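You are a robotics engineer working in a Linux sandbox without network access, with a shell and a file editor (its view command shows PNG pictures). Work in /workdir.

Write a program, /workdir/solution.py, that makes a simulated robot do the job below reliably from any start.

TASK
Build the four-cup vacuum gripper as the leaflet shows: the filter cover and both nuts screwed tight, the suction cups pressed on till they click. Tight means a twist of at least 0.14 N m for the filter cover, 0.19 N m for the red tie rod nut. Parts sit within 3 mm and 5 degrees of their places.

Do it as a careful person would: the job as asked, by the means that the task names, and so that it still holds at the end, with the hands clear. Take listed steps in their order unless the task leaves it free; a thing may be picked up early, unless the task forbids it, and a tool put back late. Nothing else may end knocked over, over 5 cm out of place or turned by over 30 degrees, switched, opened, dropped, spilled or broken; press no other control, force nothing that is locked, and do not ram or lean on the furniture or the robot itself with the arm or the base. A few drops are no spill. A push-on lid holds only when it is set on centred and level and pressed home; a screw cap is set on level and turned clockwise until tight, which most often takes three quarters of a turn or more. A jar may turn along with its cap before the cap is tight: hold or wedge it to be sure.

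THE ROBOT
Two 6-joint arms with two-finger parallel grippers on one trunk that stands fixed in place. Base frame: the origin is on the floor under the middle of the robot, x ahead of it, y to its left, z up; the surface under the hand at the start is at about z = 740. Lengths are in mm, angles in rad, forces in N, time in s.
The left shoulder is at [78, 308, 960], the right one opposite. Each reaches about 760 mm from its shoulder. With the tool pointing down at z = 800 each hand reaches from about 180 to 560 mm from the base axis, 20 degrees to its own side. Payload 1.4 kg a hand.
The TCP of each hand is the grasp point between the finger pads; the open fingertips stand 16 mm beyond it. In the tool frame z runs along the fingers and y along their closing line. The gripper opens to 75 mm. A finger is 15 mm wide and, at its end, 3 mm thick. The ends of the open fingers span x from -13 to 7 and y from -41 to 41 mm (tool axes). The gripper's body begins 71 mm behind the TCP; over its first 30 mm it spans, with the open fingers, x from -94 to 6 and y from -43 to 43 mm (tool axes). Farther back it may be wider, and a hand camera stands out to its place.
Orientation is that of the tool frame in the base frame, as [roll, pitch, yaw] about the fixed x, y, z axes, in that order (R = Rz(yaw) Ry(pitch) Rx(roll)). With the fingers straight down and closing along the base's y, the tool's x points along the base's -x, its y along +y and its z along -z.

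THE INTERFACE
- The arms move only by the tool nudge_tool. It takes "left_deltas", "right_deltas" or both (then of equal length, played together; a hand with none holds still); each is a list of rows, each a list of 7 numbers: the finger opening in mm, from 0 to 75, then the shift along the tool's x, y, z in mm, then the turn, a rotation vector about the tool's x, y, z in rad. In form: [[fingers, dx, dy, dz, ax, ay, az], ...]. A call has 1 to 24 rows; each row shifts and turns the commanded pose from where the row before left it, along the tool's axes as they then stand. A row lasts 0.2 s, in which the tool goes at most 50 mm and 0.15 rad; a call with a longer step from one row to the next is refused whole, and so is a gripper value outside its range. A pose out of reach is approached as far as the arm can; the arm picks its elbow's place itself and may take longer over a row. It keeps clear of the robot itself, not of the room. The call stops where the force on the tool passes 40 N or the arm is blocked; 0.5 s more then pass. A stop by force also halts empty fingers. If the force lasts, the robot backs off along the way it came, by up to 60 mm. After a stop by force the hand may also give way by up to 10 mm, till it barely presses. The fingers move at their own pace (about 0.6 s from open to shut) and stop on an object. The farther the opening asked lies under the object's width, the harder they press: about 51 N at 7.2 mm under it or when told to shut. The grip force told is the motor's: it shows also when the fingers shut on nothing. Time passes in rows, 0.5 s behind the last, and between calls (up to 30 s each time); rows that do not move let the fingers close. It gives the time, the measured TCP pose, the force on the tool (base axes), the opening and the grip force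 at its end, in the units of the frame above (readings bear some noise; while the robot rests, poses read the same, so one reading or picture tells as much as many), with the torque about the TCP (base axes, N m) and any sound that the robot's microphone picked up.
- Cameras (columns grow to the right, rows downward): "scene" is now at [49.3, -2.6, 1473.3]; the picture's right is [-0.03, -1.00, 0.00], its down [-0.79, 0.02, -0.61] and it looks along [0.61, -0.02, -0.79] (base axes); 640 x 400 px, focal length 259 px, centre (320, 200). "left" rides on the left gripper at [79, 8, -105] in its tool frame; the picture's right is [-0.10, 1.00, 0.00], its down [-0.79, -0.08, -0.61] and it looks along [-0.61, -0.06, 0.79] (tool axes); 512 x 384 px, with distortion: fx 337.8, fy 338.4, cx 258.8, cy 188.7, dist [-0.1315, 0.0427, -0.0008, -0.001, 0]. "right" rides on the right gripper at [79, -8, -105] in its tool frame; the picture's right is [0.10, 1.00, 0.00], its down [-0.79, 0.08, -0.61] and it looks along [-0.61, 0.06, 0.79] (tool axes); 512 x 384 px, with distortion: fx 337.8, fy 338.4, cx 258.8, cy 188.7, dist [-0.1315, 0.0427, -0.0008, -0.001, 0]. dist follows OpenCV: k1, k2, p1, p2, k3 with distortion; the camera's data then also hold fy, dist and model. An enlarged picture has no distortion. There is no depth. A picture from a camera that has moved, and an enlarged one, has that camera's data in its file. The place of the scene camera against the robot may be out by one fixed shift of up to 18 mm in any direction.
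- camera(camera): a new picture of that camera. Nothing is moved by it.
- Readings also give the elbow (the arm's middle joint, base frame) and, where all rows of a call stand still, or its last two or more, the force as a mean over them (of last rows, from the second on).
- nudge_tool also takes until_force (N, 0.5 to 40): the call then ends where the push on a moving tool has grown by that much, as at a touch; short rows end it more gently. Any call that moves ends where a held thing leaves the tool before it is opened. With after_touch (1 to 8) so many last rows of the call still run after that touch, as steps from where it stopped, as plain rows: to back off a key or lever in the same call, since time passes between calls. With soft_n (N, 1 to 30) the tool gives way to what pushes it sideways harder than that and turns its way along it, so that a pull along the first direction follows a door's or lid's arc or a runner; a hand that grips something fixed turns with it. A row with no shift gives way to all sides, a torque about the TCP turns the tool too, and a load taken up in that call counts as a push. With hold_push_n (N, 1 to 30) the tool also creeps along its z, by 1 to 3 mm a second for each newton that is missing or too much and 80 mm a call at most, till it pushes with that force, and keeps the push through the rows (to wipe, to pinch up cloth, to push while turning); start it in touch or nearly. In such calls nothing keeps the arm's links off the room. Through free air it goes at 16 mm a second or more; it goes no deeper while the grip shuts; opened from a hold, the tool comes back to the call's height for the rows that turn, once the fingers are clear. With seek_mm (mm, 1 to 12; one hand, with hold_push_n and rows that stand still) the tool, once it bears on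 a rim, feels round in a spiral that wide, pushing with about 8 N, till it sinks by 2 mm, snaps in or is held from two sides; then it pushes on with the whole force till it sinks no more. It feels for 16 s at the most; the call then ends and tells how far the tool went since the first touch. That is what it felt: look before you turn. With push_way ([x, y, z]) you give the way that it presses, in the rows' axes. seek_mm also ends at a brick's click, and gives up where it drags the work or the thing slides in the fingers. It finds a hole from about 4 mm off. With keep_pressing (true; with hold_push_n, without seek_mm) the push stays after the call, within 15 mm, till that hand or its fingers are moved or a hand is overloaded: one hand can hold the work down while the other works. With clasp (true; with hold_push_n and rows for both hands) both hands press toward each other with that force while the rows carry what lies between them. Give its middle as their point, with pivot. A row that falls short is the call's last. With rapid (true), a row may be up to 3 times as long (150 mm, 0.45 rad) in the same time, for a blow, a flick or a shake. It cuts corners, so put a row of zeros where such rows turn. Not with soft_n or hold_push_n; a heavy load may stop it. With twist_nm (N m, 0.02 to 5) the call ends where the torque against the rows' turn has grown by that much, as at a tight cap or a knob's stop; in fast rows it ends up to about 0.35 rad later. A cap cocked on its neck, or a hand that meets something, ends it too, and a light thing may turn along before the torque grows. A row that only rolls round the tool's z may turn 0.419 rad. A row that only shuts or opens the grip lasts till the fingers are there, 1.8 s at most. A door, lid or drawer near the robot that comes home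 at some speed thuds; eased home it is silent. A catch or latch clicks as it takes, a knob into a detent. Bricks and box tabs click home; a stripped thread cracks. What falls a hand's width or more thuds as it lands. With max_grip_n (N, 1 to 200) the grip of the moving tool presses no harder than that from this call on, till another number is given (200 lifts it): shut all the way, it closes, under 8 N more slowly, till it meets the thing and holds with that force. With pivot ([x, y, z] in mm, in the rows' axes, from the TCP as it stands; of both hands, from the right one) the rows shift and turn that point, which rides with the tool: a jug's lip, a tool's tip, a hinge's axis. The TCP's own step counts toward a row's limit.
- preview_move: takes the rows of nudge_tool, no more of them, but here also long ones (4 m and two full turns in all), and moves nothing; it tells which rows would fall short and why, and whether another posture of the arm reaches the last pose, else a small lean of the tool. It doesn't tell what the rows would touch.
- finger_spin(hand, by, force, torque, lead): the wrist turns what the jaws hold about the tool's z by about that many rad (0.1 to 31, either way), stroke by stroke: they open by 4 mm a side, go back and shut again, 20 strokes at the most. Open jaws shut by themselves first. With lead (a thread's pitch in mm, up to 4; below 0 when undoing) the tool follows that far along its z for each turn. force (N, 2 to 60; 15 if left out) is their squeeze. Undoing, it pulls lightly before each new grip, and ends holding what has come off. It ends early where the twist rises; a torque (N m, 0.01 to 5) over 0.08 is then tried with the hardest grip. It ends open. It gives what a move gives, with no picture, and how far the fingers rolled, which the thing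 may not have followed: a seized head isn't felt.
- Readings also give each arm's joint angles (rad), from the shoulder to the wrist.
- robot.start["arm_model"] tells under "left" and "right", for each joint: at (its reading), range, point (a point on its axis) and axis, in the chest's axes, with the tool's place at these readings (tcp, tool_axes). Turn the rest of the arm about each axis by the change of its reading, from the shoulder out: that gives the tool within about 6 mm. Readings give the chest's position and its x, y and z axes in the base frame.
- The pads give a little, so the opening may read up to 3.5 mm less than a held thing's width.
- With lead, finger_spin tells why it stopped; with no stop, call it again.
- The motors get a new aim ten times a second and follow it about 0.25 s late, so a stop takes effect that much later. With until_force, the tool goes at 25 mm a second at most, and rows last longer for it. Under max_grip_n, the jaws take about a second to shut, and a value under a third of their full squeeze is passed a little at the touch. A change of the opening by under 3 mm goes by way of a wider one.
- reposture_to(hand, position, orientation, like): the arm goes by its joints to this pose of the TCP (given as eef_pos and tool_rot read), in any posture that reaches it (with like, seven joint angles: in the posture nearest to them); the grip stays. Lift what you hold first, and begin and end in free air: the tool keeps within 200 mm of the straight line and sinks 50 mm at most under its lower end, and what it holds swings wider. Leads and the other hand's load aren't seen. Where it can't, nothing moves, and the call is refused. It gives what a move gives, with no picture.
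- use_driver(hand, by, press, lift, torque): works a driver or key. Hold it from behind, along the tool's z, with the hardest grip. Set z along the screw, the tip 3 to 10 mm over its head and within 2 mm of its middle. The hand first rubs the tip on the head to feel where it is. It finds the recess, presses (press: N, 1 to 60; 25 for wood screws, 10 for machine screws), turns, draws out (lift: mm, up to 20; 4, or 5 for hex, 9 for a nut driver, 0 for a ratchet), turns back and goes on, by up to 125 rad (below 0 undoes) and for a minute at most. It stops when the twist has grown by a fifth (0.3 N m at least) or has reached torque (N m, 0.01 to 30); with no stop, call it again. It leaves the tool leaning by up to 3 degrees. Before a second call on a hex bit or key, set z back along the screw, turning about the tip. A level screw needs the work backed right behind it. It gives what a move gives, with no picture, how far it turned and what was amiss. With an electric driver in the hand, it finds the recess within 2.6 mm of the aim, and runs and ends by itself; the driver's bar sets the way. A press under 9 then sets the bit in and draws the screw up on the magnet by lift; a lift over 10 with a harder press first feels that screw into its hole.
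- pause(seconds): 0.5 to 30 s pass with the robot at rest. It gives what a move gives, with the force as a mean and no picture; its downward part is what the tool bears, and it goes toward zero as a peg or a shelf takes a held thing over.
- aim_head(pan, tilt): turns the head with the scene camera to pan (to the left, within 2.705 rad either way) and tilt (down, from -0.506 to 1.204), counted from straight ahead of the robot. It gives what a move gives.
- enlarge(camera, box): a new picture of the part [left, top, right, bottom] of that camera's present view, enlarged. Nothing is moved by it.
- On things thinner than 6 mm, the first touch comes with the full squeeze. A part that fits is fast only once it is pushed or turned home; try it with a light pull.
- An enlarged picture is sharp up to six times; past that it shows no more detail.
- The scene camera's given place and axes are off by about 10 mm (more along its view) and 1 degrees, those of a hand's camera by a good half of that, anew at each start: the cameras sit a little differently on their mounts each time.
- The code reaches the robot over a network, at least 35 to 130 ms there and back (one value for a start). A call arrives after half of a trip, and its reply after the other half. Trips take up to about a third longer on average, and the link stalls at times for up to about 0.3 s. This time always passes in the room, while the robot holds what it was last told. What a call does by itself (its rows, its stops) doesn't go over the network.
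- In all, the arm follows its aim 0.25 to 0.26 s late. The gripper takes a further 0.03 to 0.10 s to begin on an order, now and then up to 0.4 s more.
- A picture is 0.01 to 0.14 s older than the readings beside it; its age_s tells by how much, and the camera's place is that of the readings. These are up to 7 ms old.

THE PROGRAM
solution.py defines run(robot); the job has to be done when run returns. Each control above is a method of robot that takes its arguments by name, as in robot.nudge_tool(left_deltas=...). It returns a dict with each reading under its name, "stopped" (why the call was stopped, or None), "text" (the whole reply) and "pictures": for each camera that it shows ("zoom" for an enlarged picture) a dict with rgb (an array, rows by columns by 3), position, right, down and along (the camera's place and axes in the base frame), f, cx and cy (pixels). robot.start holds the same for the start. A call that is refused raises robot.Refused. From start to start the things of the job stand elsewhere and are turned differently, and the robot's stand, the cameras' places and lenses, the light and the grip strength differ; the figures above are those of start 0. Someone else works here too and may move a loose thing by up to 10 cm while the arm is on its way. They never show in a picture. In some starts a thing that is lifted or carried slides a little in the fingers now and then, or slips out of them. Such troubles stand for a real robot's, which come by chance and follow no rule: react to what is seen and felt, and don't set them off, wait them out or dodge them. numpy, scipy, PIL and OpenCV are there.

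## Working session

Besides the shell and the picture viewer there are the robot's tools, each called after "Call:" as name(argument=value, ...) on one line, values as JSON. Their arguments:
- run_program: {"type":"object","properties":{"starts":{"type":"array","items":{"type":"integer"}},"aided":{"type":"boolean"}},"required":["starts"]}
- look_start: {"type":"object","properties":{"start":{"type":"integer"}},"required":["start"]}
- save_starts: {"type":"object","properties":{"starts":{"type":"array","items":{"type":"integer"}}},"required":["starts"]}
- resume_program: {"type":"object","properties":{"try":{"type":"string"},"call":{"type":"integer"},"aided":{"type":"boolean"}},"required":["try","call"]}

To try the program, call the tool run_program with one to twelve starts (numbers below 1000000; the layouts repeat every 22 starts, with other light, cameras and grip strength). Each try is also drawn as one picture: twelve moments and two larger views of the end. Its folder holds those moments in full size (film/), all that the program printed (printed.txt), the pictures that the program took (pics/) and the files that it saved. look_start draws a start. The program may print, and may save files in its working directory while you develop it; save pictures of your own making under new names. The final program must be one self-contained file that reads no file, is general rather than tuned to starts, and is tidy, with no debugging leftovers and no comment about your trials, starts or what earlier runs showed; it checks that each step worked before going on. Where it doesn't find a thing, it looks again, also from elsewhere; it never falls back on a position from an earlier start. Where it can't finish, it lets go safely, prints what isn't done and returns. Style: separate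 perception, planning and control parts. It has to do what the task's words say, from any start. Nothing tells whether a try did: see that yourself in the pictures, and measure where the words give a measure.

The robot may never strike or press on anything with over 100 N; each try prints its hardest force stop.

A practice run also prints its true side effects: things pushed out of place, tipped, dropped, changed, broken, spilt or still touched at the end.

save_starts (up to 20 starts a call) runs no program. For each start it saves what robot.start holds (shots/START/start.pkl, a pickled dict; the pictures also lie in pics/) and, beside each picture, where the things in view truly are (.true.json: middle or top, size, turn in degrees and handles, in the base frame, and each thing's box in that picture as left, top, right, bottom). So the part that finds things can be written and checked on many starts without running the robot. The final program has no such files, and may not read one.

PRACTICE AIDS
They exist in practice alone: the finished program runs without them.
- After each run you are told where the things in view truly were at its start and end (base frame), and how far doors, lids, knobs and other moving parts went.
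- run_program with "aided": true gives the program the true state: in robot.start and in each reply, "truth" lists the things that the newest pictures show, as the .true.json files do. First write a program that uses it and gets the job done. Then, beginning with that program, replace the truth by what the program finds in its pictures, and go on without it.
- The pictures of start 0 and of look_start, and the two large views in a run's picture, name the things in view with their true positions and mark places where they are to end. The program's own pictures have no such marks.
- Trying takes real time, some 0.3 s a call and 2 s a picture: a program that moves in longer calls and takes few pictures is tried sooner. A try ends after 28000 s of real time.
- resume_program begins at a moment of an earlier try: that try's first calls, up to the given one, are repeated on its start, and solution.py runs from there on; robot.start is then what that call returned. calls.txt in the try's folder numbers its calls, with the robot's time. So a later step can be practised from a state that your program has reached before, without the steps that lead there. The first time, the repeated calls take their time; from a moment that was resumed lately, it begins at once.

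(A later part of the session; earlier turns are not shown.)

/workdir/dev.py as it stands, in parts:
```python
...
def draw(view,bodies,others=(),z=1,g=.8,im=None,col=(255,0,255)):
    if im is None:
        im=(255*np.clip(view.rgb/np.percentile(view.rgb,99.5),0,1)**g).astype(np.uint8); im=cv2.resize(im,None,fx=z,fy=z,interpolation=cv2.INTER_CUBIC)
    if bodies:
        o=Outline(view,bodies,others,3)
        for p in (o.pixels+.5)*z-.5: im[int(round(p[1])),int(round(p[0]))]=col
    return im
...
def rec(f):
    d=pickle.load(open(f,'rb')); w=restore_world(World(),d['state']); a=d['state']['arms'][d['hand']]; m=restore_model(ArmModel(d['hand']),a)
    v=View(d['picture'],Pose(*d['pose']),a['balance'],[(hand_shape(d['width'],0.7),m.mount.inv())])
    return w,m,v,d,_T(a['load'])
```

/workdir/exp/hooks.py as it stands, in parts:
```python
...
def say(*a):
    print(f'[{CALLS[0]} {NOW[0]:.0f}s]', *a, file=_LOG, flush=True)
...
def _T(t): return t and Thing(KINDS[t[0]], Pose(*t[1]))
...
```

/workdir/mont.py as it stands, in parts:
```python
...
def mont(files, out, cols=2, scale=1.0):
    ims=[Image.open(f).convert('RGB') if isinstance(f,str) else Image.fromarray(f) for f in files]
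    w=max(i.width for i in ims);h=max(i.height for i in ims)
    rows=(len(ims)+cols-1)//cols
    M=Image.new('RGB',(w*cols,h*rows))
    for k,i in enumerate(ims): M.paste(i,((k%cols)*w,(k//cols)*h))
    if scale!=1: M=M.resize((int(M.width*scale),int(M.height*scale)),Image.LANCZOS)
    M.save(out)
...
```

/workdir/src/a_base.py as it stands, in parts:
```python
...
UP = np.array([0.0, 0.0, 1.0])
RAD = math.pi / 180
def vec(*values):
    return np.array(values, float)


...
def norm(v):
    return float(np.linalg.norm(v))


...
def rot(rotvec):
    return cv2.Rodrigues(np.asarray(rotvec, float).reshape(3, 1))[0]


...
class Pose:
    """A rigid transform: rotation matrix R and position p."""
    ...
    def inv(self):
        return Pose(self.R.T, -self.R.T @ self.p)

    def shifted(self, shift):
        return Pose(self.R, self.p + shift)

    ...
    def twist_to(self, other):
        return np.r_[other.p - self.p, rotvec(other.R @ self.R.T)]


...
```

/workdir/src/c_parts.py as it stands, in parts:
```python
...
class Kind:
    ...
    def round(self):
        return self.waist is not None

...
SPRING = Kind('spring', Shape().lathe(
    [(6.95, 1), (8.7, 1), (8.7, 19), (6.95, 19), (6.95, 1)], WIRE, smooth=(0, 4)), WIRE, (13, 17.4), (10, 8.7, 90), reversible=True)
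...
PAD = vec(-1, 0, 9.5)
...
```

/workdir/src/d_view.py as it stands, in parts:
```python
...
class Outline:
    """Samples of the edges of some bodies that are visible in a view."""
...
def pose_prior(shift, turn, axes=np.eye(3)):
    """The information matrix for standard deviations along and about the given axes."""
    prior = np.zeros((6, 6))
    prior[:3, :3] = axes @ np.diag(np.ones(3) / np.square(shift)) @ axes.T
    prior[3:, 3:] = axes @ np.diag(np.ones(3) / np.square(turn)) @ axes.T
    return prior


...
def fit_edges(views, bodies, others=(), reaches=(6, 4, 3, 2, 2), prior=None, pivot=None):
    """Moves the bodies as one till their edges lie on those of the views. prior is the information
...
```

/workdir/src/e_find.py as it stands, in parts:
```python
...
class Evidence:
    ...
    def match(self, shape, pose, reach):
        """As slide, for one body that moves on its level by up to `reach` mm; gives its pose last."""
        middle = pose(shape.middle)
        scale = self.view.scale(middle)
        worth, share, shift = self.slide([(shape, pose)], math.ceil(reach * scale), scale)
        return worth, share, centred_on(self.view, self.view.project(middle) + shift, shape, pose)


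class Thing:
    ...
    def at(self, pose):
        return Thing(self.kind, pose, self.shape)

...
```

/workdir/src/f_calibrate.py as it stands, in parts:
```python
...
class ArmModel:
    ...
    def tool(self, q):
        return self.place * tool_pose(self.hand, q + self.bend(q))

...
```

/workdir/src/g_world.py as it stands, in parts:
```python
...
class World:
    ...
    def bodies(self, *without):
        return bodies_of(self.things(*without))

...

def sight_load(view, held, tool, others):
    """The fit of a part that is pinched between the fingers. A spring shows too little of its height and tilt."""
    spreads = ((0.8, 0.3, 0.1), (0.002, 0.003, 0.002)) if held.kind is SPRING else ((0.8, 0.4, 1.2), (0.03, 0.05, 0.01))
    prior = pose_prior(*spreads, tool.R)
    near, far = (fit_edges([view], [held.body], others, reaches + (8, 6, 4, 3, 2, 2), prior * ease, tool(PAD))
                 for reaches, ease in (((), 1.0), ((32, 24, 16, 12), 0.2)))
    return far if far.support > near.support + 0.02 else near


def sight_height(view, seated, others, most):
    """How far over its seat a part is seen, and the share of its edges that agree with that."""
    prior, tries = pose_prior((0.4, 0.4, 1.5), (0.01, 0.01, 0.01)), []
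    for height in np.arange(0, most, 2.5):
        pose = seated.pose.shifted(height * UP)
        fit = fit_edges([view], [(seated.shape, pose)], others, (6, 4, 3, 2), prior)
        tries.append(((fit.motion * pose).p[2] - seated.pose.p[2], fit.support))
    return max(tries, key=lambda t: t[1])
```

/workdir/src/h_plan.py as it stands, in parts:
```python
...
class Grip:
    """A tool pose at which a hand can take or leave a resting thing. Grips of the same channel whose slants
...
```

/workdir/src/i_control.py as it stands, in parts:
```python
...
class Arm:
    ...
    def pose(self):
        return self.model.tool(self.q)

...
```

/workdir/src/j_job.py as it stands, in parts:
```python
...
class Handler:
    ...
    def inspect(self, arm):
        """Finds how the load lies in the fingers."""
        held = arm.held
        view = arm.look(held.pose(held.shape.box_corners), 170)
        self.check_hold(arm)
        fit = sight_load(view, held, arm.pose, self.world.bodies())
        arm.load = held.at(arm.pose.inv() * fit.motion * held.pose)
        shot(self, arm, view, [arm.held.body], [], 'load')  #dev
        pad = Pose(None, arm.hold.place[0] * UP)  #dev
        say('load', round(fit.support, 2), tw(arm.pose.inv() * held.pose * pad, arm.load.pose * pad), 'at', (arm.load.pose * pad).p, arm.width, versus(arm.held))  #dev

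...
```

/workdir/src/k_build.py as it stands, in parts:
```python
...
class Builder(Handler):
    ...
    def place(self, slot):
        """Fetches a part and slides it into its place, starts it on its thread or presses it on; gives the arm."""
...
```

```bash
cd /workdir && sed -n '/PLAN flange/,/CHECKPOINT before filter el/p' runs/021_start18/log.txt | cut -c1-200 | head -24; for k in 0 6 10; do echo == $k; grep -B2 -A3 "not where it was" runs/021_start$k/log.txt | cut -c1-200; done; grep -h -E "tap|seek|turned|pull|VERIFY filter cover" runs/021_*/log.txt | grep -A4 -B1 seek | cut -c1-210 | sed 's/^\[[0-9]* //' | grep -v '^--' | head -60
```

```text
[92 172s] PLAN flange [515.86 -12.04 796.  ] l4 dir-73 lean18 sl18 op41 > l4 dir-30 lean18 sl18 op41 0.1 final
[94 175s] sight flange 0.77 0.66 [-0.55 -2.32  0.96] [-0.1  0.  -0.5] TRUE[-18.3  -3.7  -1. ] tilt0 yaw-134.0
[97 181s] at grip [ 0.42  0.43 -2.5 ] [ 0.1  0.1 -0.1]
[100 184s] load 0.73 [0.52 0.23 0.03] [0.1 0.5 0.1] at [ 1.16  0.23 11.65] 23.5 TRUE[-18.6  -3.8  -2.3] tilt1 yaw-134.0
[101 188s] SETBACK the arm was stopped on its way: stopped in row 16 (left hand): the held thing left the tool; the commanded pose is now the measured one
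[113 194s] SURVEY missing [] TRUE[-16.8  -5.5  -0. ] tilt0 yaw-91.0
[113 194s] SITE [380. 100. 740.] 90 []
[113 194s] PLAN flange [356.77 109.5  796.  ] l9 dir-136 lean0 sl0 op41 > l9 dir-135 lean0 sl0 op41 0.0 final
[115 208s] sight flange 0.81 0.75 [-0.62 -1.82 -0.34] [-0.  -0.3 -0.2] TRUE[-15.9  -3.7   0.3] tilt0 yaw-91.0
[118 215s] at grip [-0.84  0.59 -0.97] [0.1 0.2 0.4]
[121 218s] load 0.7 [0.61 0.03 1.1 ] [-0.1  0.8 -0.3] at [-0.63  0.03 11.33] 23.3 TRUE[-17.   -4.4  -0.5] tilt3 yaw-92.0
[123 220s] load 0.7 [ 0.84 -0.12 -0.82] [ 0.3 -1.   0.2] at [ 0.21 -0.1  10.52] 23.3 TRUE[-18.   -5.6  -1. ] tilt1 yaw-90.0
[123 220s] put down 0.0
[130 230s] sight flange 0.74 0.76 [0.39 0.73 0.1 ] [-0.   0.1 -0.1] TRUE[-17.7  -4.9  -0.1] tilt0 yaw-90.0
[130 230s] CHECKPOINT before filter element 0.0
== 0
[172 299s] PLAN filter cover [410.02  45.41 752.16] l dir-105 lean0 sl0 op48 > l dir30 lean0 sl0 op48 0.8 final
[175 308s] sight filter cover 0.0 0.0 [  892.43 -2297.54    -0.41] [-0.2 -0.3 74.9] TRUE[-901.4 2239.1    0.2] tilt0 yaw108.0
[175 308s] SETBACK the filter cover is not where it was
[186 314s] SURVEY missing [] TRUE[ 9.7  3.9 -0. ] tilt0 yaw-92.0
[186 314s] PLAN filter cover [391.2  -16.73 751.8 ] l dir30 lean0 sl0 op48 > l dir30 lean0 sl0 op48 0.8 final
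[188 326s] sight filter cover 0.72 0.88 [ 0.09 -0.13  0.82] [-0.1  0.  -0. ] TRUE[ 9.7  3.8 -0.6] tilt0 yaw108.0
== 6
[85 155s] put down 0.0
[92 164s] sight plunger 0.0 0.0 [-503.6   236.76    0.  ] [  -0.     0.  -104.6] TRUE[ 497.7 -198.9  -20.2] tilt77 yaw27.0
[92 164s] SETBACK the plunger is not where it was
[103 168s] SURVEY missing [] TRUE[-1.6  4.6 -0. ] tilt0 yaw-88.0
[103 168s] SITE [410. 140. 740.] 70 []
[103 168s] PLAN flange [455.56 154.42 796.  ] l3 dir-42 lean0 sl0 op41 > l3 dir-65 lean0 sl0 op41 0.0 final
== 10
[125 194s] PLAN filter element [461.09 275.91 753.  ] l dir0 lean0 sl0 op33 > l dir0 lean0 sl0 op33 0.0 final
[127 197s] sight filter element 0.0 0.0 [2182.97 1459.6     0.  ] [-0.  -0.1 -0. ] TRUE[-2246.  -1436.5     0. ] tilt0 yaw179.0
[127 197s] SETBACK the filter element is not where it was
[145 201s] SURVEY missing [] TRUE[-10.7  15.7  -0. ] tilt0 yaw-80.0
[145 201s] PLAN filter element [408.69 284.6  753.  ] l dir0 lean0 sl0 op33 > l dir30 lean0 sl0 op33 0.0 final
[147 213s] sight filter element 0.77 0.48 [ 1.41 -1.27 -0.32] [ 0.2 -0.2 -0. ] TRUE[-12.1  15.7   0.3] tilt0 yaw179.0
346s]   tap [ 1.25 -1.73  5.89] [-0.3 -0.6  0.1] [-0.4, 0.2, 4.5]
362s]   seek [2.88 0.37 5.89] [-2.5  0.6 -0.7] [-0.8, -0.1, 5.5] 
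368s]   turned 75 [2.27 1.13 3.71] [ -0.8   0.6 -73.7] [-2.9, 0.9, 2.8] 0.07 
371s]   pull [-0.5  -0.01  0.5 ] [ 0.   0.1 -0.1] [-0.4, -0.8, -0.4]
376s] VERIFY filter cover 6.0 0.79 TRUE[9.6 3.2 4.3] tilt0 yaw31.0
233s]   tap [-0.05  0.2   8.02] [ 0.1  0.  -0. ] [0.8, 0.0, 0.3]
272s]   tap [-0.17 -0.53  4.59] [-0.1  0.1  0. ] [1.6, 0.6, 4.2]
288s]   seek [-0.08 -0.88  2.47] [-0.7  0.9 -0.8] [-0.5, 1.3, 6.5] 
294s]   turned 75 [-0.72 -0.41  2.71] [  0.1   0.5 -73.7] [1.6, 1.0, 3.3] 0.04 
296s]   pull [-0.41 -0.42  0.3 ] [-0.  0. -0.] [0.6, 1.4, -4.1]
302s] VERIFY filter cover 5.5 0.79 TRUE[-10.9  16.6   4. ] tilt0 yaw137.0
193s]   tap [ 0.15 -0.04  7.03] [-0.1  0.2 -0.1] [0.0, 0.8, -0.1]
221s]   tap [ 0.1  -0.52  4.31] [ 0.1 -0.2 -0.2] [-0.3, 0.1, 5.6]
238s]   seek [ 0.68 -0.38  2.56] [-0.2  1.3 -0.5] [-0.4, 0.7, 6.3] 
244s]   turned 75 [ 0.31 -0.23  2.66] [  0.2  -0.1 -73.8] [-1.0, 1.9, 2.3] 0.02 
246s]   pull [ 0.29 -0.02  0.6 ] [-0.  0.  0.] [0.1, 0.8, -2.1]
252s] VERIFY filter cover 4.4 0.85 TRUE[-5.8  6.   3.9] tilt0 yaw-128.0
312s]   tap [0.36 0.37 8.35] [-0.   0.1 -0. ] [0.7, -1.1, 0.0]
360s]   tap [-0.41  0.63  4.38] [ 0.2 -0.1 -0. ] [-0.3, 0.9, 5.7]
376s]   seek [-0.94  0.38  2.93] [-0.1 -0.8 -0.8] [-0.6, 1.1, 5.9] 
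382s]   turned 75 [-0.14  1.84  3.29] [ -0.9  -0.  -73.5] [0.8, -0.6, 3.7] 0.06 
384s]   pull [-0.29  0.39  0.41] [ 0.   0.2 -0. ] [0.2, 0.1, -4.1]
390s] VERIFY filter cover 4.9 0.72 TRUE[ 4.5 12.1  3.8] tilt0 yaw-114.0
248s]   tap [ 0.31 -0.36 13.47] [-0.4 -0.2  0.1] [-0.8, 0.2, 3.6]
265s]   seek [-0.61 -0.09 12.65] [-1.7 -3.3 -0.1] [-1.1, -0.7, 5.6] 
274s]   tap [ 0.25 -0.8  12.61] [-0.  -0.   0.1] [-1.3, 0.3, 1.4]
292s]   seek [0.27 0.41 1.48] [-1.2 -1.3 -1.2] [-0.9, -0.3, 5.0] 
327s]   tap [-0.14  0.04  4.89] [-0.2 -0.2  0.1] [0.9, -0.5, 3.4]
344s]   seek [1.41 2.31 3.99] [-1.7  0.3 -1.9] [-2.3, 2.3, 6.4] 
349s]   turned 75 [3.22 1.03 4.64] [ -0.3   0.8 -72.8] [0.6, -1.9, 1.8] 0.08 
352s]   pull [1.49 0.24 0.39] [ 0.1 -0.   0.1] [-1.2, 1.2, -5.8]
358s] VERIFY filter cover 5.1 0.76 TRUE[  9.2 -15.7   3.7] tilt0 yaw61.0
257s]   tap [0.05 0.13 8.16] [-0.1  0.   0. ] [0.0, -0.1, 0.0]
289s]   tap [ 0.41 -0.31  3.66] [ 0.1  0.1 -0.1] [1.2, 0.0, 1.9]
306s]   seek [ 0.32 -0.21  1.67] [-0.2  0.3 -1.1] [-2.0, 1.7, 6.0] 
310s]   turned 60 [ 0.32 -0.13  2.21] [ -0.3   0.3 -58.3] [-1.9, 0.9, 3.7] 0.0 
313s]   pull [-0.1  -0.39  0.79] [ 0.  -0.1  0.2] [2.1, -0.5, -3.6]
319s] VERIFY filter cover 5.8 0.81 TRUE[-17.1  -4.2   4.2] tilt0 yaw-164.0
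317s]   tap [-0.04 -0.25  9.55] [-0.  -0.2 -0.1] [0.5, 0.5, 0.0]
348s]   tap [0.7  0.49 3.63] [ 0.  -0.1  0. ] [-0.6, 0.8, 3.2]
365s]   seek [1.18 0.9  2.9 ] [-0.5  0.5 -1.2] [-1.8, -0.5, 5.1] 
370s]   turned 60 [2.34 2.08 2.28] [ -0.2   1.1 -58.4] [-3.0, 0.3, 5.6] -0.01 
373s]   pull [-0.21  0.69  0.81] [0.1 0.1 0. ] [-0.3, -0.3, -1.7]
378s] VERIFY filter cover 5.0 0.72 TRUE[-6.  18.1  4.1] tilt0 yaw-104.0
236s]   tap [ 0.69 -0.27 12.03] [-0.1 -0.2 -0. ] [-0.5, 0.6, 1.2]
254s]   seek [ 0.21 -1.33 -0.83] [ 0.2  0.3 -0.4] [0.4, 0.3, 4.0] 
286s]   tap [-0.07 -1.38  4.38] [-0.2  0.  -0.1] [0.1, -0.7, 3.1]
303s]   seek [-0.32 -1.56  1.49] [-0.1  1.5 -1.2] [-1.9, 2.3, 6.9] 
308s]   turned 75 [1.71 0.97 1.82] [ -0.1   0.7 -73. ] [-1.3, 2.1, 2.4] -0.04 
311s]   pull [ 0.81 -1.88  0.64] [-0.2 -0.2  0.2] [-2.3, 2.8, -3.6]
317s] VERIFY filter cover 5.9 0.81 TRUE[18.   6.6  4.2] tilt0 yaw-73.0
199s]   tap [ 1.34 -0.1   8.81] [-0.1 -0.1 -0. ] [-0.3, -0.3, 0.8]
237s]   tap [-0.24  0.23  4.64] [-0.1 -0.1  0.3] [0.6, 0.5, 3.9]
254s]   seek [-0.36 -0.65  2.68] [-0.3  1.  -0.5] [0.4, 1.0, 6.5] 
260s]   turned 75 [-0.7  -1.86  2.49] [  0.    0.2 -73.5] [-1.9, 1.3, 1.9] -0.01 
262s]   pull [ 0.1 -0.1  0.3] [0. 0. 0.] [-1.5, 1.8, -3.1]
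268s] VERIFY filter cover 5.4 0.75 TRUE[-13.7 -10.8   4. ] tilt0 yaw151.0
234s]   tap [ 0.72  0.31 12.3 ] [-0.1  0.  -0. ] [0.3, -0.2, 0.3]
252s]   seek [1.89 1.11 0.4 ] [-0.1  0.4 -0.5] [1.2, -2.2, 6.8] 
287s]   tap [0.36 0.51 4.32] [-0.1 -0.3 -0.1] [-0.7, 0.3, 3.4]
```

```bash
cd /workdir; grep -B9 -A1 "plunger is not where" runs/021_start6/log.txt | cut -c1-200; cat tmp/mock.py; cat runs/021_start6/moves.txt | awk -F'[][ ]' '$2>=85 && $2<=92' | cut -c1-200
```

```text
[74 127s] CHECKPOINT ready
[74 127s] SITE [410. 140. 740.] 70 ['plunger']
[74 127s] PLAN plunger [353.89 156.02 770.24] l dir0 lean-12 sl-12 op29 > l dir105 lean-12 sl-12 op29 1.5 final
[76 139s] sight plunger 0.75 0.69 [-1.19 -0.45 -0.11] [-0.2 -0.   0. ] TRUE[-0.7  5.3 -0.1] tilt0 yaw-44.0
[79 144s] at grip [-0.64  0.45 -1.45] [-0.2  0.  -0.2]
[82 148s] load 0.6 [ 1.99 -0.23 -1.09] [ 0.6 -3.8  0. ] at [-0.68 -0.23  9.05] 10.6 TRUE[-2.2  5.9 -1.7] tilt1 yaw-43.0
[85 155s] load 0.6 [ 0.4   0.09 -0.34] [ 0.2 -0.7  0. ] at [-0.28 -0.14  8.72] 10.6 TRUE[-0.5 -0.2 -1.3] tilt1 yaw62.0
[85 155s] put down 0.0
[92 164s] sight plunger 0.0 0.0 [-503.6   236.76    0.  ] [  -0.     0.  -104.6] TRUE[ 497.7 -198.9  -20.2] tilt77 yaw27.0
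[92 164s] SETBACK the plunger is not where it was
[103 168s] SURVEY missing [] TRUE[-1.6  4.6 -0. ] tilt0 yaw-88.0
import dev, sys, time, traceback
from dev import *
from tmp.scan import load_world
G=dev.__dict__; LOG=[]
def desc(g): return f"{g.hand[0]}{g.channel[1] or ''} d{round(azimuth(-g.pose.R[:,0])/RAD)} l{round(slant_of(g.pose.R.T@UP)/RAD)} s{round(g.slant/RAD)} o{g.opening:.0f}"
G.update(say=lambda *a: LOG.append(' '.join(map(str,a))) if a[0] in ('PLAN','SETBACK','HINDRANCE','SITE','BAD') else None, shot=lambda *a:None, checkpoint=lambda *a:None, tw=lambda *a:'', versus=lambda *a:'', first_line=lambda *a:'', desc=desc, overview=lambda *a:None)
say=G['say']
class Fake:
    class Refused(Exception): pass
    def __init__(s):
        s.t=0; s.n=0; s.pose={h:tool_pose(h,vec(0.1,0.3,1.5,1.3,1.57,0.1)) for h in SIDE}; s.start=s.reply(); s.start['pictures']={h:None for h in SIDE}
    def reply(s):
        r=dict(stopped=None,text='')
        for h,p in s.pose.items():
            r.update({h+'_eef_pos':p.p,h+'_tool_rot':Rotation.from_matrix(p.R).as_euler('xyz'),h+'_wrist_force':[0,0,0],h+'_ft_torque':[0,0,0],h+'_joint angles':[0]*7})
        return r
    def nudge_tool(s,**k):
        h='left' if 'left_deltas' in k else 'right'; rows=k[h+'_deltas']; s.t+=.6+.2*len(rows); s.n+=1; worst=9
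        for r in rows:
            if norm(r[1:4])>50 or norm(r[4:])>.15 or not 0<=r[0]<=75: raise s.Refused(str(np.round(r,2)))
            s.pose[h]=s.pose[h]*Pose(rot(r[4:]),r[1:4]); worst=min(worst,joint_slack(joints_for(h,s.pose[h].R,s.pose[h].p)))
        if worst<-0.05: say('BAD','slack',round(worst,2),traceback.extract_stack()[-5].name,traceback.extract_stack()[-6].name)
        return s.reply()
G['giving']=lambda *a: np.zeros(6)
Arm.width=property(lambda a: a.opening if a.opening>0 else a.fake)
Arm.twist=property(lambda a: 0.4)
class Mock(Builder):
    def survey(s):
        for arm in s.arms.values(): s.park(arm)
        s.world.carried=False
    def get_ready(s): s.survey()
    def search(s,kind):
        say('BAD','search',kind.name); s.world.loose.append(Thing(kind,Pose(None,(685,-268,740))))
    def sight(s,arm,thing): s.rig.robot.n+=7; return s.world.replace(thing,thing.at(thing.pose))
    def take(s,thing,grip): s.arms[grip.hand].fake=grip.place[1]; return super().take(thing,grip)
    def inspect(s,arm): s.rig.robot.n+=7
    def find_assembly(s,arm,view=None): s.rig.robot.n+=7; return s.world.assembly.pose
    def height_over_seat(s,arm,slot): s.rig.robot.n+=7; return 0.0
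def mock(k,verbose=False):
    LOG.clear(); t0=time.time(); r=Fake(); b=Mock(r); b.world=load_world(k); G['print']=lambda *a:None
    try: b.build()
    except Impasse: pass
    except Exception: LOG.append('BAD '+traceback.format_exc()[-700:])
    b.finish()
    short=[l for l in LOG if not l.startswith('PLAN')]; plans=[l for l in LOG if l.startswith('PLAN')]
    print(k,'left',len(b.to_do),'sim',round(r.t),'cpu',round(time.time()-t0),'legs',len(plans),'maxcost',max(float(l.split()[-2]) for l in plans) if plans else None,'|',' | '.join(LOG if verbose else dict.fromkeys(short)).replace('| PLAN','\n   PLAN'),flush=True)
    return b
if __name__=='__main__':
    for k in sys.argv[1:]:
        if k!='-v': mock(int(k),'-v' in sys.argv)
[86 156.5] nudge l 5  p [564.0, 282.8, 808.1] F [-0.2, 0.0, -0.3] T [-0.02, 0.0, 0.02] w 10.6 19.0 
[87 157.9] nudge l 4  p [561.4, 282.9, 799.4] F [0.2, -0.1, 0.8] T [0.01, -0.01, 0.05] w 10.6 18.8 
[88 159.3] nudge l 4  p [561.6, 282.6, 799.1] F [-0.6, -0.2, 0.8] T [0.05, 0.03, 0.01] w 10.6 19.1 
[89 160.7] nudge l 4  p [561.3, 282.4, 799.4] F [-1.9, -1.1, 0.1] T [0.01, -0.04, -0.02] w 10.6 19.0 
[90 161.7] nudge l 1  p [561.4, 282.4, 799.6] F [-0.03, -0.36, -0.21] T [-0.02, 0.04, 0.0] w 28.9 0.1 
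[91 163.5] nudge l 6  p [560.1, 282.5, 834.6] F [-3.0, -1.4, 0.4] T [0.05, -0.02, -0.02] w 28.9 0.2 
```

```bash
cd /workdir && ls runs/021_start6/ | grep -E "v00(76|82|85)"; cat mont.py | head -30; ./py - <<'E'
import cv2,numpy as np
ims=[cv2.imread(f'runs/021_start6/{n}') for n in ('v0082_load.jpg','v0085_load.jpg')]
cv2.imwrite('tmp/m.png',np.hstack([cv2.resize(i,None,fx=.7,fy=.7,interpolation=cv2.INTER_AREA) for i in ims]))
E
```

```text
v0076_sight.jpg
v0076_sight.pkl
v0082_load.jpg
v0082_load.pkl
v0085_load.jpg
v0085_load.pkl
import sys
from PIL import Image
def mont(files, out, cols=2, scale=1.0):
    ims=[Image.open(f).convert('RGB') if isinstance(f,str) else Image.fromarray(f) for f in files]
    w=max(i.width for i in ims);h=max(i.height for i in ims)
    rows=(len(ims)+cols-1)//cols
    M=Image.new('RGB',(w*cols,h*rows))
    for k,i in enumerate(ims): M.paste(i,((k%cols)*w,(k//cols)*h))
    if scale!=1: M=M.resize((int(M.width*scale),int(M.height*scale)),Image.LANCZOS)
    M.save(out)
if __name__=='__main__':
    mont(sys.argv[4:],sys.argv[1],int(sys.argv[2]),float(sys.argv[3]))
```

View /workdir/tmp/m.png

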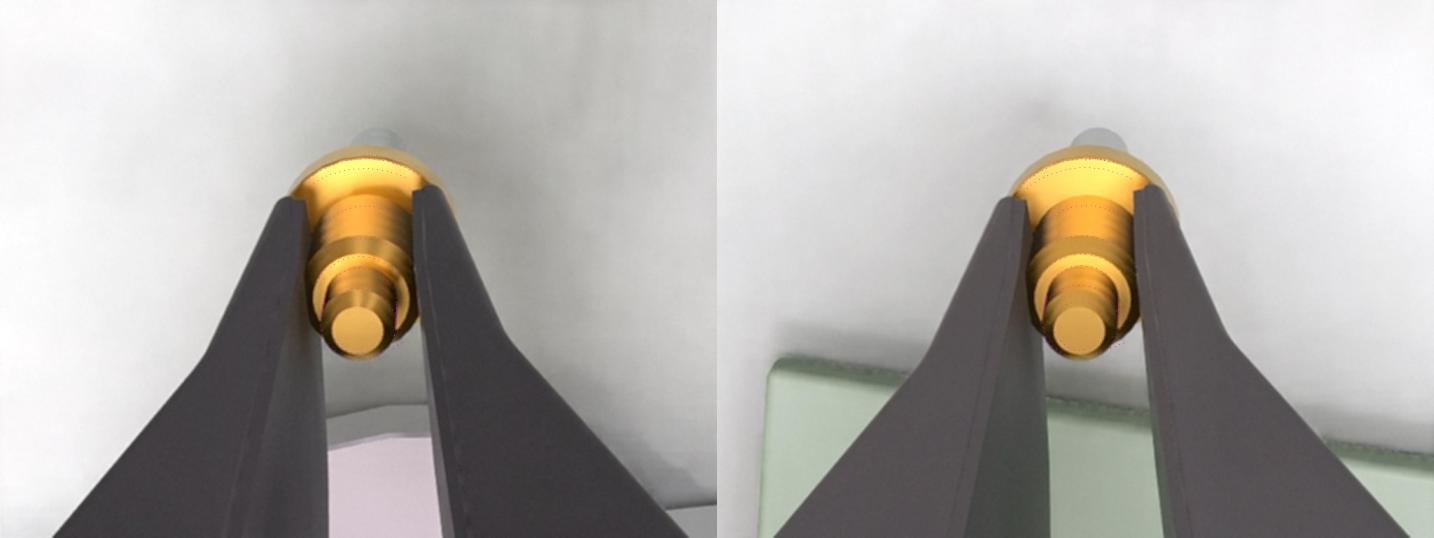

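```bash
cd /workdir && sed -n '120,215p' src/d_view.py; cat dev.py | head -60; ls runs/*/v*_load.pkl | wc -l; grep -l "PLAN plunger\|plunger" runs/0*/log.txt
```

```text
        sides = [cast_all(everything, eye, view.rays(pixels + s * reach * normals)) for s in (-1, 1)]
        slack = 0.8 + 2.5 * reach[:, 0] * distance / view.f
        seen = np.maximum(sides[0][0], sides[1][0]) > distance - slack
        for s in (-1, 1):
            hidden = cast_all(view.occluders(), eye, view.rays(pixels + s * 2.5 * normals))[0]
            seen &= hidden > distance
        self.points, self.pixels, self.normals = points[seen], pixels[seen], normals[seen]
        self.owner, self.index = owner[seen], index[seen]
        self.sides = np.c_[sides[0][1], sides[1][1]][seen]

    def __len__(self):
        return len(self.points)


def edge_contrast(before, after):
    """How much two colours differ, with changes of hue counted more than changes of brightness."""
    change = (after - before) / ((after + before).mean(-1, keepdims=True) / 2 + 20)
    grey = change.mean(-1, keepdims=True)
    hue = after / (after.mean(-1, keepdims=True) + 20) - before / (before.mean(-1, keepdims=True) + 20)
    hue -= hue.mean(-1, keepdims=True)
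    return np.sqrt(grey[..., 0] ** 2 + 1.5 * (hue ** 2).sum(-1))


def find_edges(view, outline, reach):
    """For each sample the offset along its normal to the likeliest edge, and that edge's weight."""
    steps = np.arange(-math.ceil(reach) - 3, math.ceil(reach) + 3.1, 0.5)
    pixels = outline.pixels[:, None] + steps[None, :, None] * outline.normals[:, None]
    sideways = 1.3 * outline.normals[:, None, ::-1] * (1, -1)
    colours = sum(view.sample(view.smooth, pixels + s * sideways) for s in (-1, 0, 1)) / 3
    slope = np.linalg.norm(colours[:, 4:] - colours[:, :-4], axis=2)[:, 1:-1]
    contrast = edge_contrast(colours[:, :-6], colours[:, 6:])
    steps = steps[3:-3]
    strength = contrast / (contrast + 0.12)
    peak = (slope[:, 1:-1] >= slope[:, :-2]) & (slope[:, 1:-1] > slope[:, 2:])
    score = peak * (strength * np.exp(-0.5 * (steps / (0.7 * reach)) ** 2))[:, 1:-1]
    best = score.argmax(1) + 1
    row = np.arange(len(best))
    a, b, c = slope[row, best - 1], slope[row, best], slope[row, best + 1]
    offset = steps[best] + 0.5 * np.clip(0.5 * (a - c) / np.minimum(a - 2 * b + c, -1e-6), -0.5, 0.5)
    weight = np.clip((strength[row, best] - 0.2) / 0.4, 0, 1) * (score.max(1) > 0)
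    return offset, weight


def edge_jacobian(view, outline, pivot):
    """How the samples move along their normals as the bodies shift, and turn about the pivot."""
    local = (outline.points - view.pose.p) @ view.pose.R
    n = outline.normals
    gradient = np.c_[n, -(n * local[:, :2]).sum(1) / local[:, 2]] * (view.f / local[:, 2:]) @ view.pose.R.T
    return np.c_[gradient, np.cross(outline.points - pivot, gradient)]


class Fit:
    """The result of a fit: the motion that was found, how sure it is and how well the edges agree."""

    def __init__(self, motion, information, support, count):
        self.motion, self.information, self.support, self.count = motion, information, support, count


def pose_prior(shift, turn, axes=np.eye(3)):
    """The information matrix for standard deviations along and about the given axes."""
    prior = np.zeros((6, 6))
    prior[:3, :3] = axes @ np.diag(np.ones(3) / np.square(shift)) @ axes.T
    prior[3:, 3:] = axes @ np.diag(np.ones(3) / np.square(turn)) @ axes.T
    return prior


def solve_edges(rows, reach, prior, so_far):
    """One robust step toward the edges found, from (Jacobian, offset, weight) of each view: the step,
    its information and the share of the edges that agree with it."""
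    J, offset, weight = (np.concatenate(a) for a in zip(*rows))
    step = np.zeros(6)
    for width in (0.6 * reach, 0.4 * reach, 0.3 * reach):
        w = weight / (1 + ((offset - J @ step) / width) ** 2) ** 2 / (0.5 * reach) ** 2 * min(1.0, 150 / len(J))
        information = (J * w[:, None]).T @ J
        step = np.linalg.solve(information + prior, J.T @ (w * offset) - prior @ so_far)
    return step, information, float(np.mean(weight * np.exp(-0.5 * (offset - J @ step) ** 2)))


def fit_edges(views, bodies, others=(), reaches=(6, 4, 3, 2, 2), prior=None, pivot=None):
    """Moves the bodies as one till their edges lie on those of the views. prior is the information
    matrix of the motion (shift, and turn about the pivot) around no motion at all."""
    pivot = bodies[0][1](bodies[0][0].middle) if pivot is None else pivot
    prior = pose_prior(30, 0.3) if prior is None else prior
    start = now = Pose(None, pivot)
    information, support, rows = np.zeros((6, 6)), 0.0, []
    for reach in reaches:
        motion, factor = now * start.inv(), 2 ** max(0, math.ceil(math.log2(reach / 8)))
        moved = [(shape, motion * pose) for shape, pose in bodies]
        outlines = [(view, Outline(view, moved, others)) for view in (view.reduced(factor) for view in views)]
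        rows = [(edge_jacobian(view, outline, now.p), *find_edges(view, outline, reach / factor))
                for view, outline in outlines if len(outline)]
        if not rows:
            return Fit(motion, information, 0.0, 0)
        step, information, support = solve_edges(rows, reach / factor, prior, start.twist_to(now))
        now = now.nudged(step)
    return Fit(now * start.inv(), information, support, sum(len(row[1]) for row in rows))
import sys,pickle,glob,os,time
import numpy as np
np.set_printoptions(precision=2,suppress=True,linewidth=200)
for _f in sorted(glob.glob('/workdir/src/*.py')):
    exec(compile(open(_f).read(),_f,'exec'),globals())
from mont import mont
def load(run): return pickle.load(open(f'/workdir/runs/{run}/log.pkl','rb'))
def readpose(r,h): return Pose(Rotation.from_euler('xyz', r[h+'_tool_rot']).as_matrix(), r[h+'_eef_pos'])
def readq(r,h): return np.delete(np.array(r[h+'_joint angles']),2)
def campose(p): return Pose(Rotation.from_matrix(np.c_[p['right'],p['down'],p['along']]).as_matrix(),p['position'])
def draw(view,bodies,others=(),z=1,g=.8,im=None,col=(255,0,255)):
    if im is None:
        im=(255*np.clip(view.rgb/np.percentile(view.rgb,99.5),0,1)**g).astype(np.uint8); im=cv2.resize(im,None,fx=z,fy=z,interpolation=cv2.INTER_CUBIC)
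    if bodies:
        o=Outline(view,bodies,others,3)
        for p in (o.pixels+.5)*z-.5: im[int(round(p[1])),int(round(p[0]))]=col
    return im
import io
_h=open('/workdir/exp/hooks.py').read()
exec(_h[_h.index('KINDS = {'):_h.index('def resumed')])
def rec(f):
    d=pickle.load(open(f,'rb')); w=restore_world(World(),d['state']); a=d['state']['arms'][d['hand']]; m=restore_model(ArmModel(d['hand']),a)
    v=View(d['picture'],Pose(*d['pose']),a['balance'],[(hand_shape(d['width'],0.7),m.mount.inv())])
    return w,m,v,d,_T(a['load'])
196
runs/016_start7/log.txt
runs/017_start5/log.txt
runs/021_start6/log.txt
```

```bash
cd /workdir && cat > tmp/l1.py <<'E'
from dev import *
w,m,v,d,load=rec('runs/021_start6/v0082_load.pkl'); tool=m.tool(d['q'])
h=d['state']['arms'][d['hand']]['hold']
held=load.at(tool*load.pose)
# nominal: undo the fit
pad=Pose(None,47.5*UP)
nom=Pose(rot(vec(-.6,3.8,0)*RAD)@load.pose.R,(load.pose*pad).p-vec(1.99,-.23,-1.09))*pad.inv()
ims=[]
for p in (nom,load.pose):
    im=draw(v,[],z=4)
    o=Outline(v,[(load.shape,tool*p)],(),1.5)
    for q in (o.pixels+.5)*4-.5: cv2.circle(im,(int(q[0]),int(q[1])),1,(0,0,255),-1)
    ims.append(im[300:1100,750:1350])
for r in ((8,6,4,3,2,2),(4,3,2,2)):
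  for sp in (.05,.015):
    f=fit_edges([v],[(load.shape,tool*nom)],(),r,pose_prior((.8,.4,1.2),(.03,sp,.01),tool.R),tool(PAD)); t=(nom*pad).twist_to(tool.inv()*f.motion*tool*nom*pad); print(r,sp,f.support,f.count,t[:3],t[3:]/RAD)
mont(ims,'tmp/m.png')
E
./py tmp/l1.py; grep -h -A3 "plunger" runs/016_start7/log.txt runs/017_start5/log.txt | grep -E "load" | cut -c1-200 | head -20
```

```text
(8, 6, 4, 3, 2, 2) 0.05 0.3159684532253186 192 [ 0.16 -0.1   0.03] [0.48 1.23 0.02]
(8, 6, 4, 3, 2, 2) 0.015 0.28884685426672563 192 [0.1  0.06 0.04] [-0.09  0.5  -0.01]
(4, 3, 2, 2) 0.05 0.29971951297735133 193 [0.   0.09 0.14] [-0.42  0.48 -0.01]
(4, 3, 2, 2) 0.015 0.30616521291942117 189 [0.06 0.11 0.01] [-0.41  0.24 -0.02]
[501 837s] load 0.43 477 [ 0.1  -0.37 -0.66] [-0.1  0.7  0. ] at [-2.91 -0.37  5.97] 19.1
[536 894s] load 0.42 388 [-0.72 -0.39  0.76] [-1.3  1.2  0.3] at [-4.1  -0.39  6.11] 19.1
```

View /workdir/tmp/m.png

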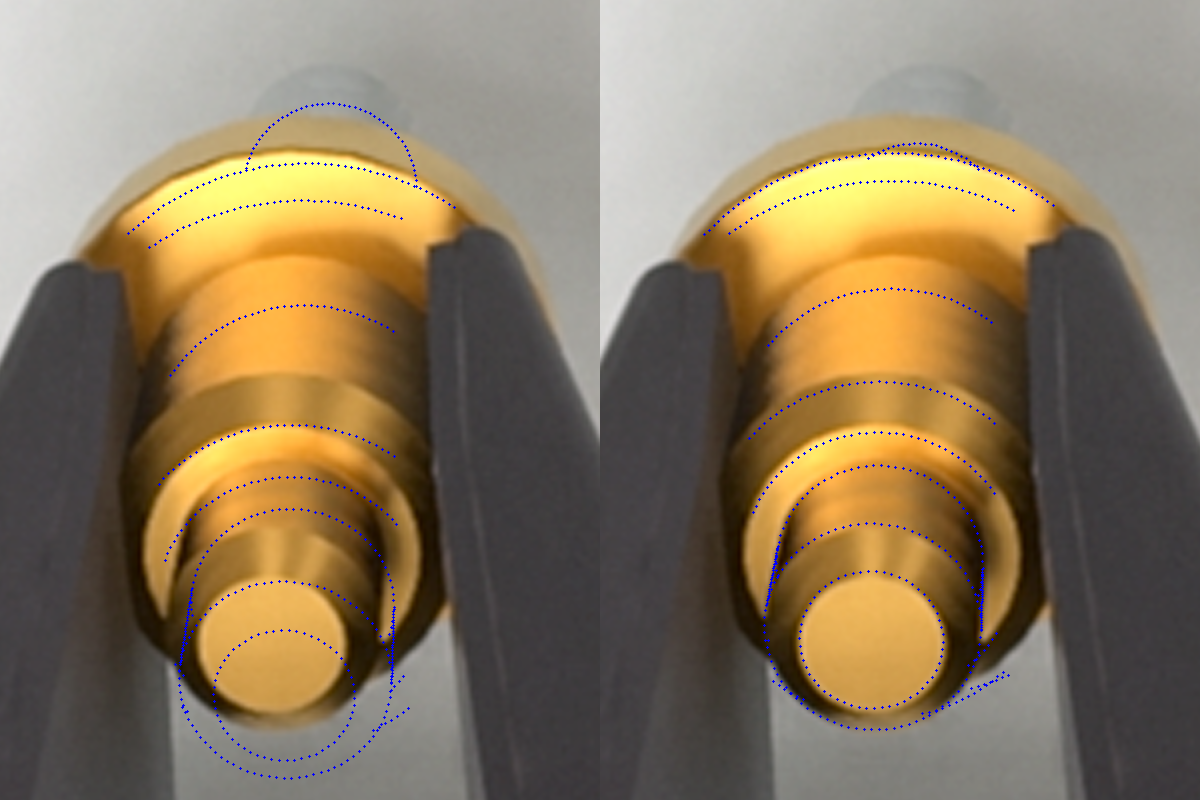

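```bash
cd /workdir && python3 - <<'E'
from tmp.ed import *
cut('src/g_world.py','def sight_load(','def sight_height(','''def sight_load(view, held, tool, others):
    """The pose of a part that is pinched between the fingers, and the share of its edges that agree. Rings
    are easily taken for one another, so shifts are tried first. A spring shows too little of its height and tilt."""
    shift, turn = ((0.8, 0.3, 0.1), vec(0.002, 0.003, 0.002)) if held.kind is SPRING else ((0.8, 0.4, 0.8), vec(0.03, 0.04, 0.01))

    def fitted(pose, reaches, prior):
        fit = fit_edges([view], [(held.shape, pose)], others, reaches, prior, tool(PAD))
        return fit.motion * pose, fit.support

    tries = [fitted(held.pose.shifted(x * tool.R[:, 0]), (8, 6, 4, 3), pose_prior(shift, turn / 4, tool.R))
             for x in (0, -1.2, 1.2, -2.4, 2.4, -3.6, 3.6)]
    pose = max(tries, key=lambda t: t[1] - 0.005 * norm(t[0].p - held.pose.p))[0]
    near = fitted(pose, (4, 3, 2, 2), pose_prior(shift, turn, tool.R))
    far = fitted(held.pose, (32, 24, 16, 12, 8, 6, 4, 3, 2, 2), 0.2 * pose_prior(shift, turn, tool.R))
    return far if far[1] > near[1] + 0.05 else near


''')
sub('src/j_job.py','''        fit = sight_load(view, held, arm.pose, self.world.bodies())
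        arm.load = held.at(arm.pose.inv() * fit.motion * held.pose)
''','''        pose, support = sight_load(view, held, arm.pose, self.world.bodies())
        arm.load = held.at(arm.pose.inv() * pose)
''')
sub('src/j_job.py',"say('load', round(fit.support, 2)","say('load', round(support, 2)")
E
cat > tmp/l2.py <<'E'
from dev import *
import re
# replay all load views of a run from the pose before the fit
for d0 in sorted(glob.glob(f'runs/{sys.argv[1]}_start*')):
    for line in open(d0+'/log.txt'):
        mm=re.match(r'\[(\d+) \d+s\] load ([\d.]+) \[(.*?)\] \[(.*?)\]',line)
        if not mm: continue
        w,m,v,d,load=rec(f'{d0}/v{int(mm[1]):04d}_load.pkl'); tool=m.tool(d['q'])
        if len(sys.argv)>2 and not any(k in load.kind.name for k in sys.argv[2:]): continue
        h=d['state']['arms'][d['hand']]['hold']; z=Grip(_T(h[0]),h[1],h[2],Pose(*h[3]),h[4],h[5]).place[0]
        pad=Pose(None,z*UP); dp,dr=[np.array(x.split(),float) for x in (mm[3],mm[4])]
        nom=Pose(rot(-dr*RAD)@load.pose.R,(load.pose*pad).p-dp)*pad.inv()
        t0=time.time(); pose,s=sight_load(v,load.at(tool*nom),tool,w.bodies()); t=(nom*pad).twist_to(tool.inv()*pose*pad)
        print(d0[-7:],mm[1],load.kind.name[-7:],'old',mm[2],dp,dr,'new',round(s,2),t[:3].round(2),(t[3:]/RAD).round(1),round(time.time()-t0,1))
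E
./py tmp/l2.py 021 plunger nut spring spacer element cup | cut -c1-170
```

```text
Traceback (most recent call last):
  File "/workdir/tmp/l2.py", line 10, in <module>
    h=d['state']['arms'][d['hand']]['hold']; z=Grip(_T(h[0]),h[1],h[2],Pose(*h[3]),h[4],h[5]).place[0]
                                                    ^^
NameError: name '_T' is not defined
```

```bash
cd /workdir && sed -i 's/^from dev import \*/from dev import *\nfrom dev import _T/' tmp/l2.py && ./py tmp/l2.py 021 plunger nut spring spacer element cup | cut -c1-170
```

```text
_start0 102 spring old 0.63 [-0.68  0.16 -0.01] [-0.1  0.  -0. ] new 0.63 [-0.69  0.16  0.01] [-0. -0. -0.] 0.2
_start0 105 spring old 0.63 [-0.02  0.02 -0.  ] [-0. -0. -0.] new 0.64 [-0.02  0.02 -0.  ] [-0. -0. -0.] 0.3
_start0 137 element old 0.77 [-1.    0.13  0.83] [-0.1  0.6  0. ] new 0.77 [-1.02  0.12  0.86] [-0.1  0.6  0. ] 0.2
_start0 140 element old 0.77 [ 0.18  0.04 -0.75] [-0.6  5.   0.1] new 0.77 [ 0.1   0.02 -0.16] [ 0.3 -0.2 -0. ] 0.3
_start0 156 element old 0.91 [ 0.47  0.1  -0.06] [ 0.1 -0.6 -0. ] new 0.91 [ 0.49  0.1  -0.09] [ 0.1 -0.6  0. ] 0.2
_start0 162 element old 0.96 [ 0.13 -0.01 -0.17] [ 0.   0.1 -0. ] new 0.96 [ 0.14 -0.01 -0.18] [ 0.   0.1 -0. ] 0.2
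start10 98 nut old 0.64 [-0.73  0.06  0.69] [-0.1 -0.  -0. ] new 0.64 [-0.78  0.06  0.76] [-0.1  0.  -0. ] 0.3
start10 101 nut old 0.64 [-0.01 -0.02  0.03] [-0. -0.  0.] new 0.64 [-0.01 -0.02  0.03] [0. 0. 0.] 0.3
start10 153 element old 0.89 [ 0.04  0.01 -0.29] [ 0.1 -0.5  0. ] new 0.88 [ 0.05  0.01 -0.3 ] [ 0.1 -0.5 -0. ] 0.2
start10 158 element old 0.97 [ 0.07  0.   -0.08] [0.  0.1 0. ] new 0.97 [ 0.07  0.   -0.08] [-0.   0.1  0. ] 0.3
start11 80 ion cup old 0.69 [-0.25 -0.03 -0.11] [-0.2  0.   0. ] new 0.69 [-0.25 -0.03 -0.1 ] [-0.2  0.   0. ] 0.3
start11 82 ion cup old 0.69 [ 0.01  0.01 -0.03] [-0.  0. -0.] new 0.69 [ 0.01  0.01 -0.03] [-0.  0.  0.] 0.3
start11 114 element old 0.8 [-0.14 -0.05 -0.14] [-0.6 -0.3 -0. ] new 0.8 [-0.15 -0.05 -0.13] [-0.6 -0.3 -0. ] 0.2
start11 119 element old 0.95 [-0.04 -0.03  0.09] [ 0.1  0.1 -0. ] new 0.95 [-0.04 -0.03  0.1 ] [ 0.1  0.1 -0. ] 0.2
start12 176 element old 0.7 [-1.46  0.15  0.42] [ 0.3 -0.3 -0. ] new 0.7 [-1.5   0.18  0.49] [ 0.4 -0.4 -0. ] 0.3
start12 179 element old 0.75 [-0.02 -0.25  0.19] [-0.9 -1.   0.1] new 0.74 [-0.01  0.01  0.04] [-0.1 -0.2  0. ] 0.3
start12 194 element old 0.88 [0.57 0.04 0.59] [ 0.2 -0.9  0. ] new 0.88 [0.57 0.04 0.58] [ 0.2 -0.9 -0. ] 0.2
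start12 199 element old 0.96 [ 0.19 -0.02 -0.27] [-0.1 -0.  -0. ] new 0.95 [ 0.19 -0.02 -0.27] [-0.1 -0.  -0. ] 0.3
start12 209 element old 0.95 [ 0.1  -0.04 -0.55] [-0.6 -1.3 -0. ] new 0.95 [ 0.1  -0.04 -0.56] [-0.6 -1.3 -0. ] 0.2
start17 101 spacer old 0.57 [-0.38 -0.11  1.25] [0.1 0.4 0. ] new 0.57 [-0.43 -0.12  1.32] [0.1 0.4 0. ] 0.3
start17 104 spacer old 0.63 [-0.04  0.07  0.06] [-0.5  0.  -0. ] new 0.63 [-0.04  0.07  0.06] [-0.5  0.  -0. ] 0.2
start17 139 element old 0.85 [-0.   -0.02 -0.36] [ 0.1 -0.4  0. ] new 0.85 [ 0.   -0.02 -0.36] [ 0.1 -0.4 -0. ] 0.2
start17 145 element old 0.88 [ 0.2   0.02 -0.27] [ 0.   0.1 -0. ] new 0.88 [ 0.2   0.02 -0.27] [ 0.   0.1 -0. ] 0.3
start17 154 element old 0.95 [ 0.17 -0.   -0.24] [-0.2 -2.1 -0. ] new 0.95 [ 0.17 -0.   -0.24] [-0.2 -2.1 -0. ] 0.3
start18 138 element old 0.93 [-0.31 -0.09  0.24] [-0.  -0.3  0. ] new 0.93 [-0.33 -0.09  0.26] [-0.  -0.3  0. ] 0.2
start18 143 element old 0.95 [ 0.15  0.02 -0.25] [ 0.1  0.  -0. ] new 0.95 [ 0.16  0.02 -0.26] [ 0.1 -0.   0. ] 0.2
start19 97 nut old 0.61 [-0.66 -0.04  0.34] [0.1 0.  0. ] new 0.61 [-0.73 -0.05  0.45] [0.1 0.  0. ] 0.3
start19 99 nut old 0.62 [-0.02  0.02  1.03] [-0.1 -0.7 -0. ] new 0.62 [-0.05  0.02  1.08] [-0.1 -0.7 -0. ] 0.3
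start19 114 spring old 0.52 [-0.75 -0.03  0.03] [ 0.  -0.1  0. ] new 0.52 [-0.74 -0.02  0.01] [ 0. -0. -0.] 0.2
start19 116 spring old 0.52 [0.06 0.05 0.  ] [ 0. -0. -0.] new 0.52 [0.05 0.05 0.01] [ 0. -0. -0.] 0.2
_start2 214 element old 0.76 [-0.29 -0.12  0.09] [-0.1 -0.7 -0. ] new 0.76 [-0.39 -0.13  0.22] [-0.1 -0.7  0. ] 0.2
_start2 219 element old 0.91 [ 0.11  0.01 -0.12] [0.2 0.2 0. ] new 0.91 [ 0.12  0.01 -0.13] [0.2 0.2 0. ] 0.2
_start3 81 nut old 0.6 [0.01 0.02 0.66] [ 0.1 -0.3  0. ] new 0.6 [-0.02  0.01  0.7 ] [ 0.1 -0.3  0. ] 0.3
_start3 83 nut old 0.67 [0.03 0.03 0.01] [ 0.1 -0.   0. ] new 0.67 [0.03 0.03 0.  ] [ 0.1 -0.   0. ] 0.4
_start3 98 spring old 0.6 [ 0.67 -0.06  0.09] [0.  0.1 0. ] new 0.6 [ 0.71 -0.03  0.02] [0. 0. 0.] 0.2
_start3 100 spring old 0.6 [-0.    0.02  0.02] [-0.  0. -0.] new 0.61 [-0.01  0.02  0.03] [-0.  0. -0.] 0.2
_start3 133 element old 0.86 [-0.54 -0.07 -0.57] [-0.3 -0.7 -0. ] new 0.86 [-0.56 -0.07 -0.55] [-0.3 -0.7  0. ] 0.3
_start3 139 element old 0.96 [-0.05 -0.02  0.1 ] [0.1 0.1 0. ] new 0.96 [-0.05 -0.02  0.11] [0.1 0.1 0. ] 0.3
_start5 115 element old 0.83 [ 0.57 -0.06 -0.45] [ 0.2 -0.4  0. ] new 0.83 [ 0.61 -0.06 -0.51] [ 0.2 -0.4 -0. ] 0.3
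_start5 120 element old 0.97 [ 0.06  0.01 -0.06] [0.1 0.2 0. ] new 0.97 [ 0.06  0.01 -0.07] [0.1 0.2 0. ] 0.3
_start6 82 plunger old 0.6 [ 1.99 -0.23 -1.09] [ 0.6 -3.8  0. ] new 0.84 [ 2.48 -0.08 -0.67] [-0.3 -0.2 -0. ] 0.3
_start6 85 plunger old 0.6 [ 0.4   0.09 -0.34] [ 0.2 -0.7  0. ] new 0.6 [ 0.47  0.1  -0.46] [ 0.2 -0.7  0. ] 0.3
_start6 129 element old 0.91 [ 0.41 -0.08 -0.01] [-0.2 -0.1 -0. ] new 0.91 [ 0.45 -0.07 -0.08] [-0.2 -0.1 -0. ] 0.2
_start6 135 element old 0.95 [ 0.2   0.01 -0.35] [0.1 0.1 0. ] new 0.95 [ 0.21  0.01 -0.36] [0.1 0.1 0. ] 0.3
_start7 115 element old 0.93 [ 0.42 -0.09 -0.41] [ 0.2 -0.1  0. ] new 0.93 [ 0.44 -0.09 -0.44] [ 0.2 -0.1  0. ] 0.3
_start7 121 element old 0.96 [ 0.11  0.02 -0.15] [-0.1  0.1  0. ] new 0.96 [ 0.11  0.02 -0.15] [-0.1  0.1  0. ] 0.3
```

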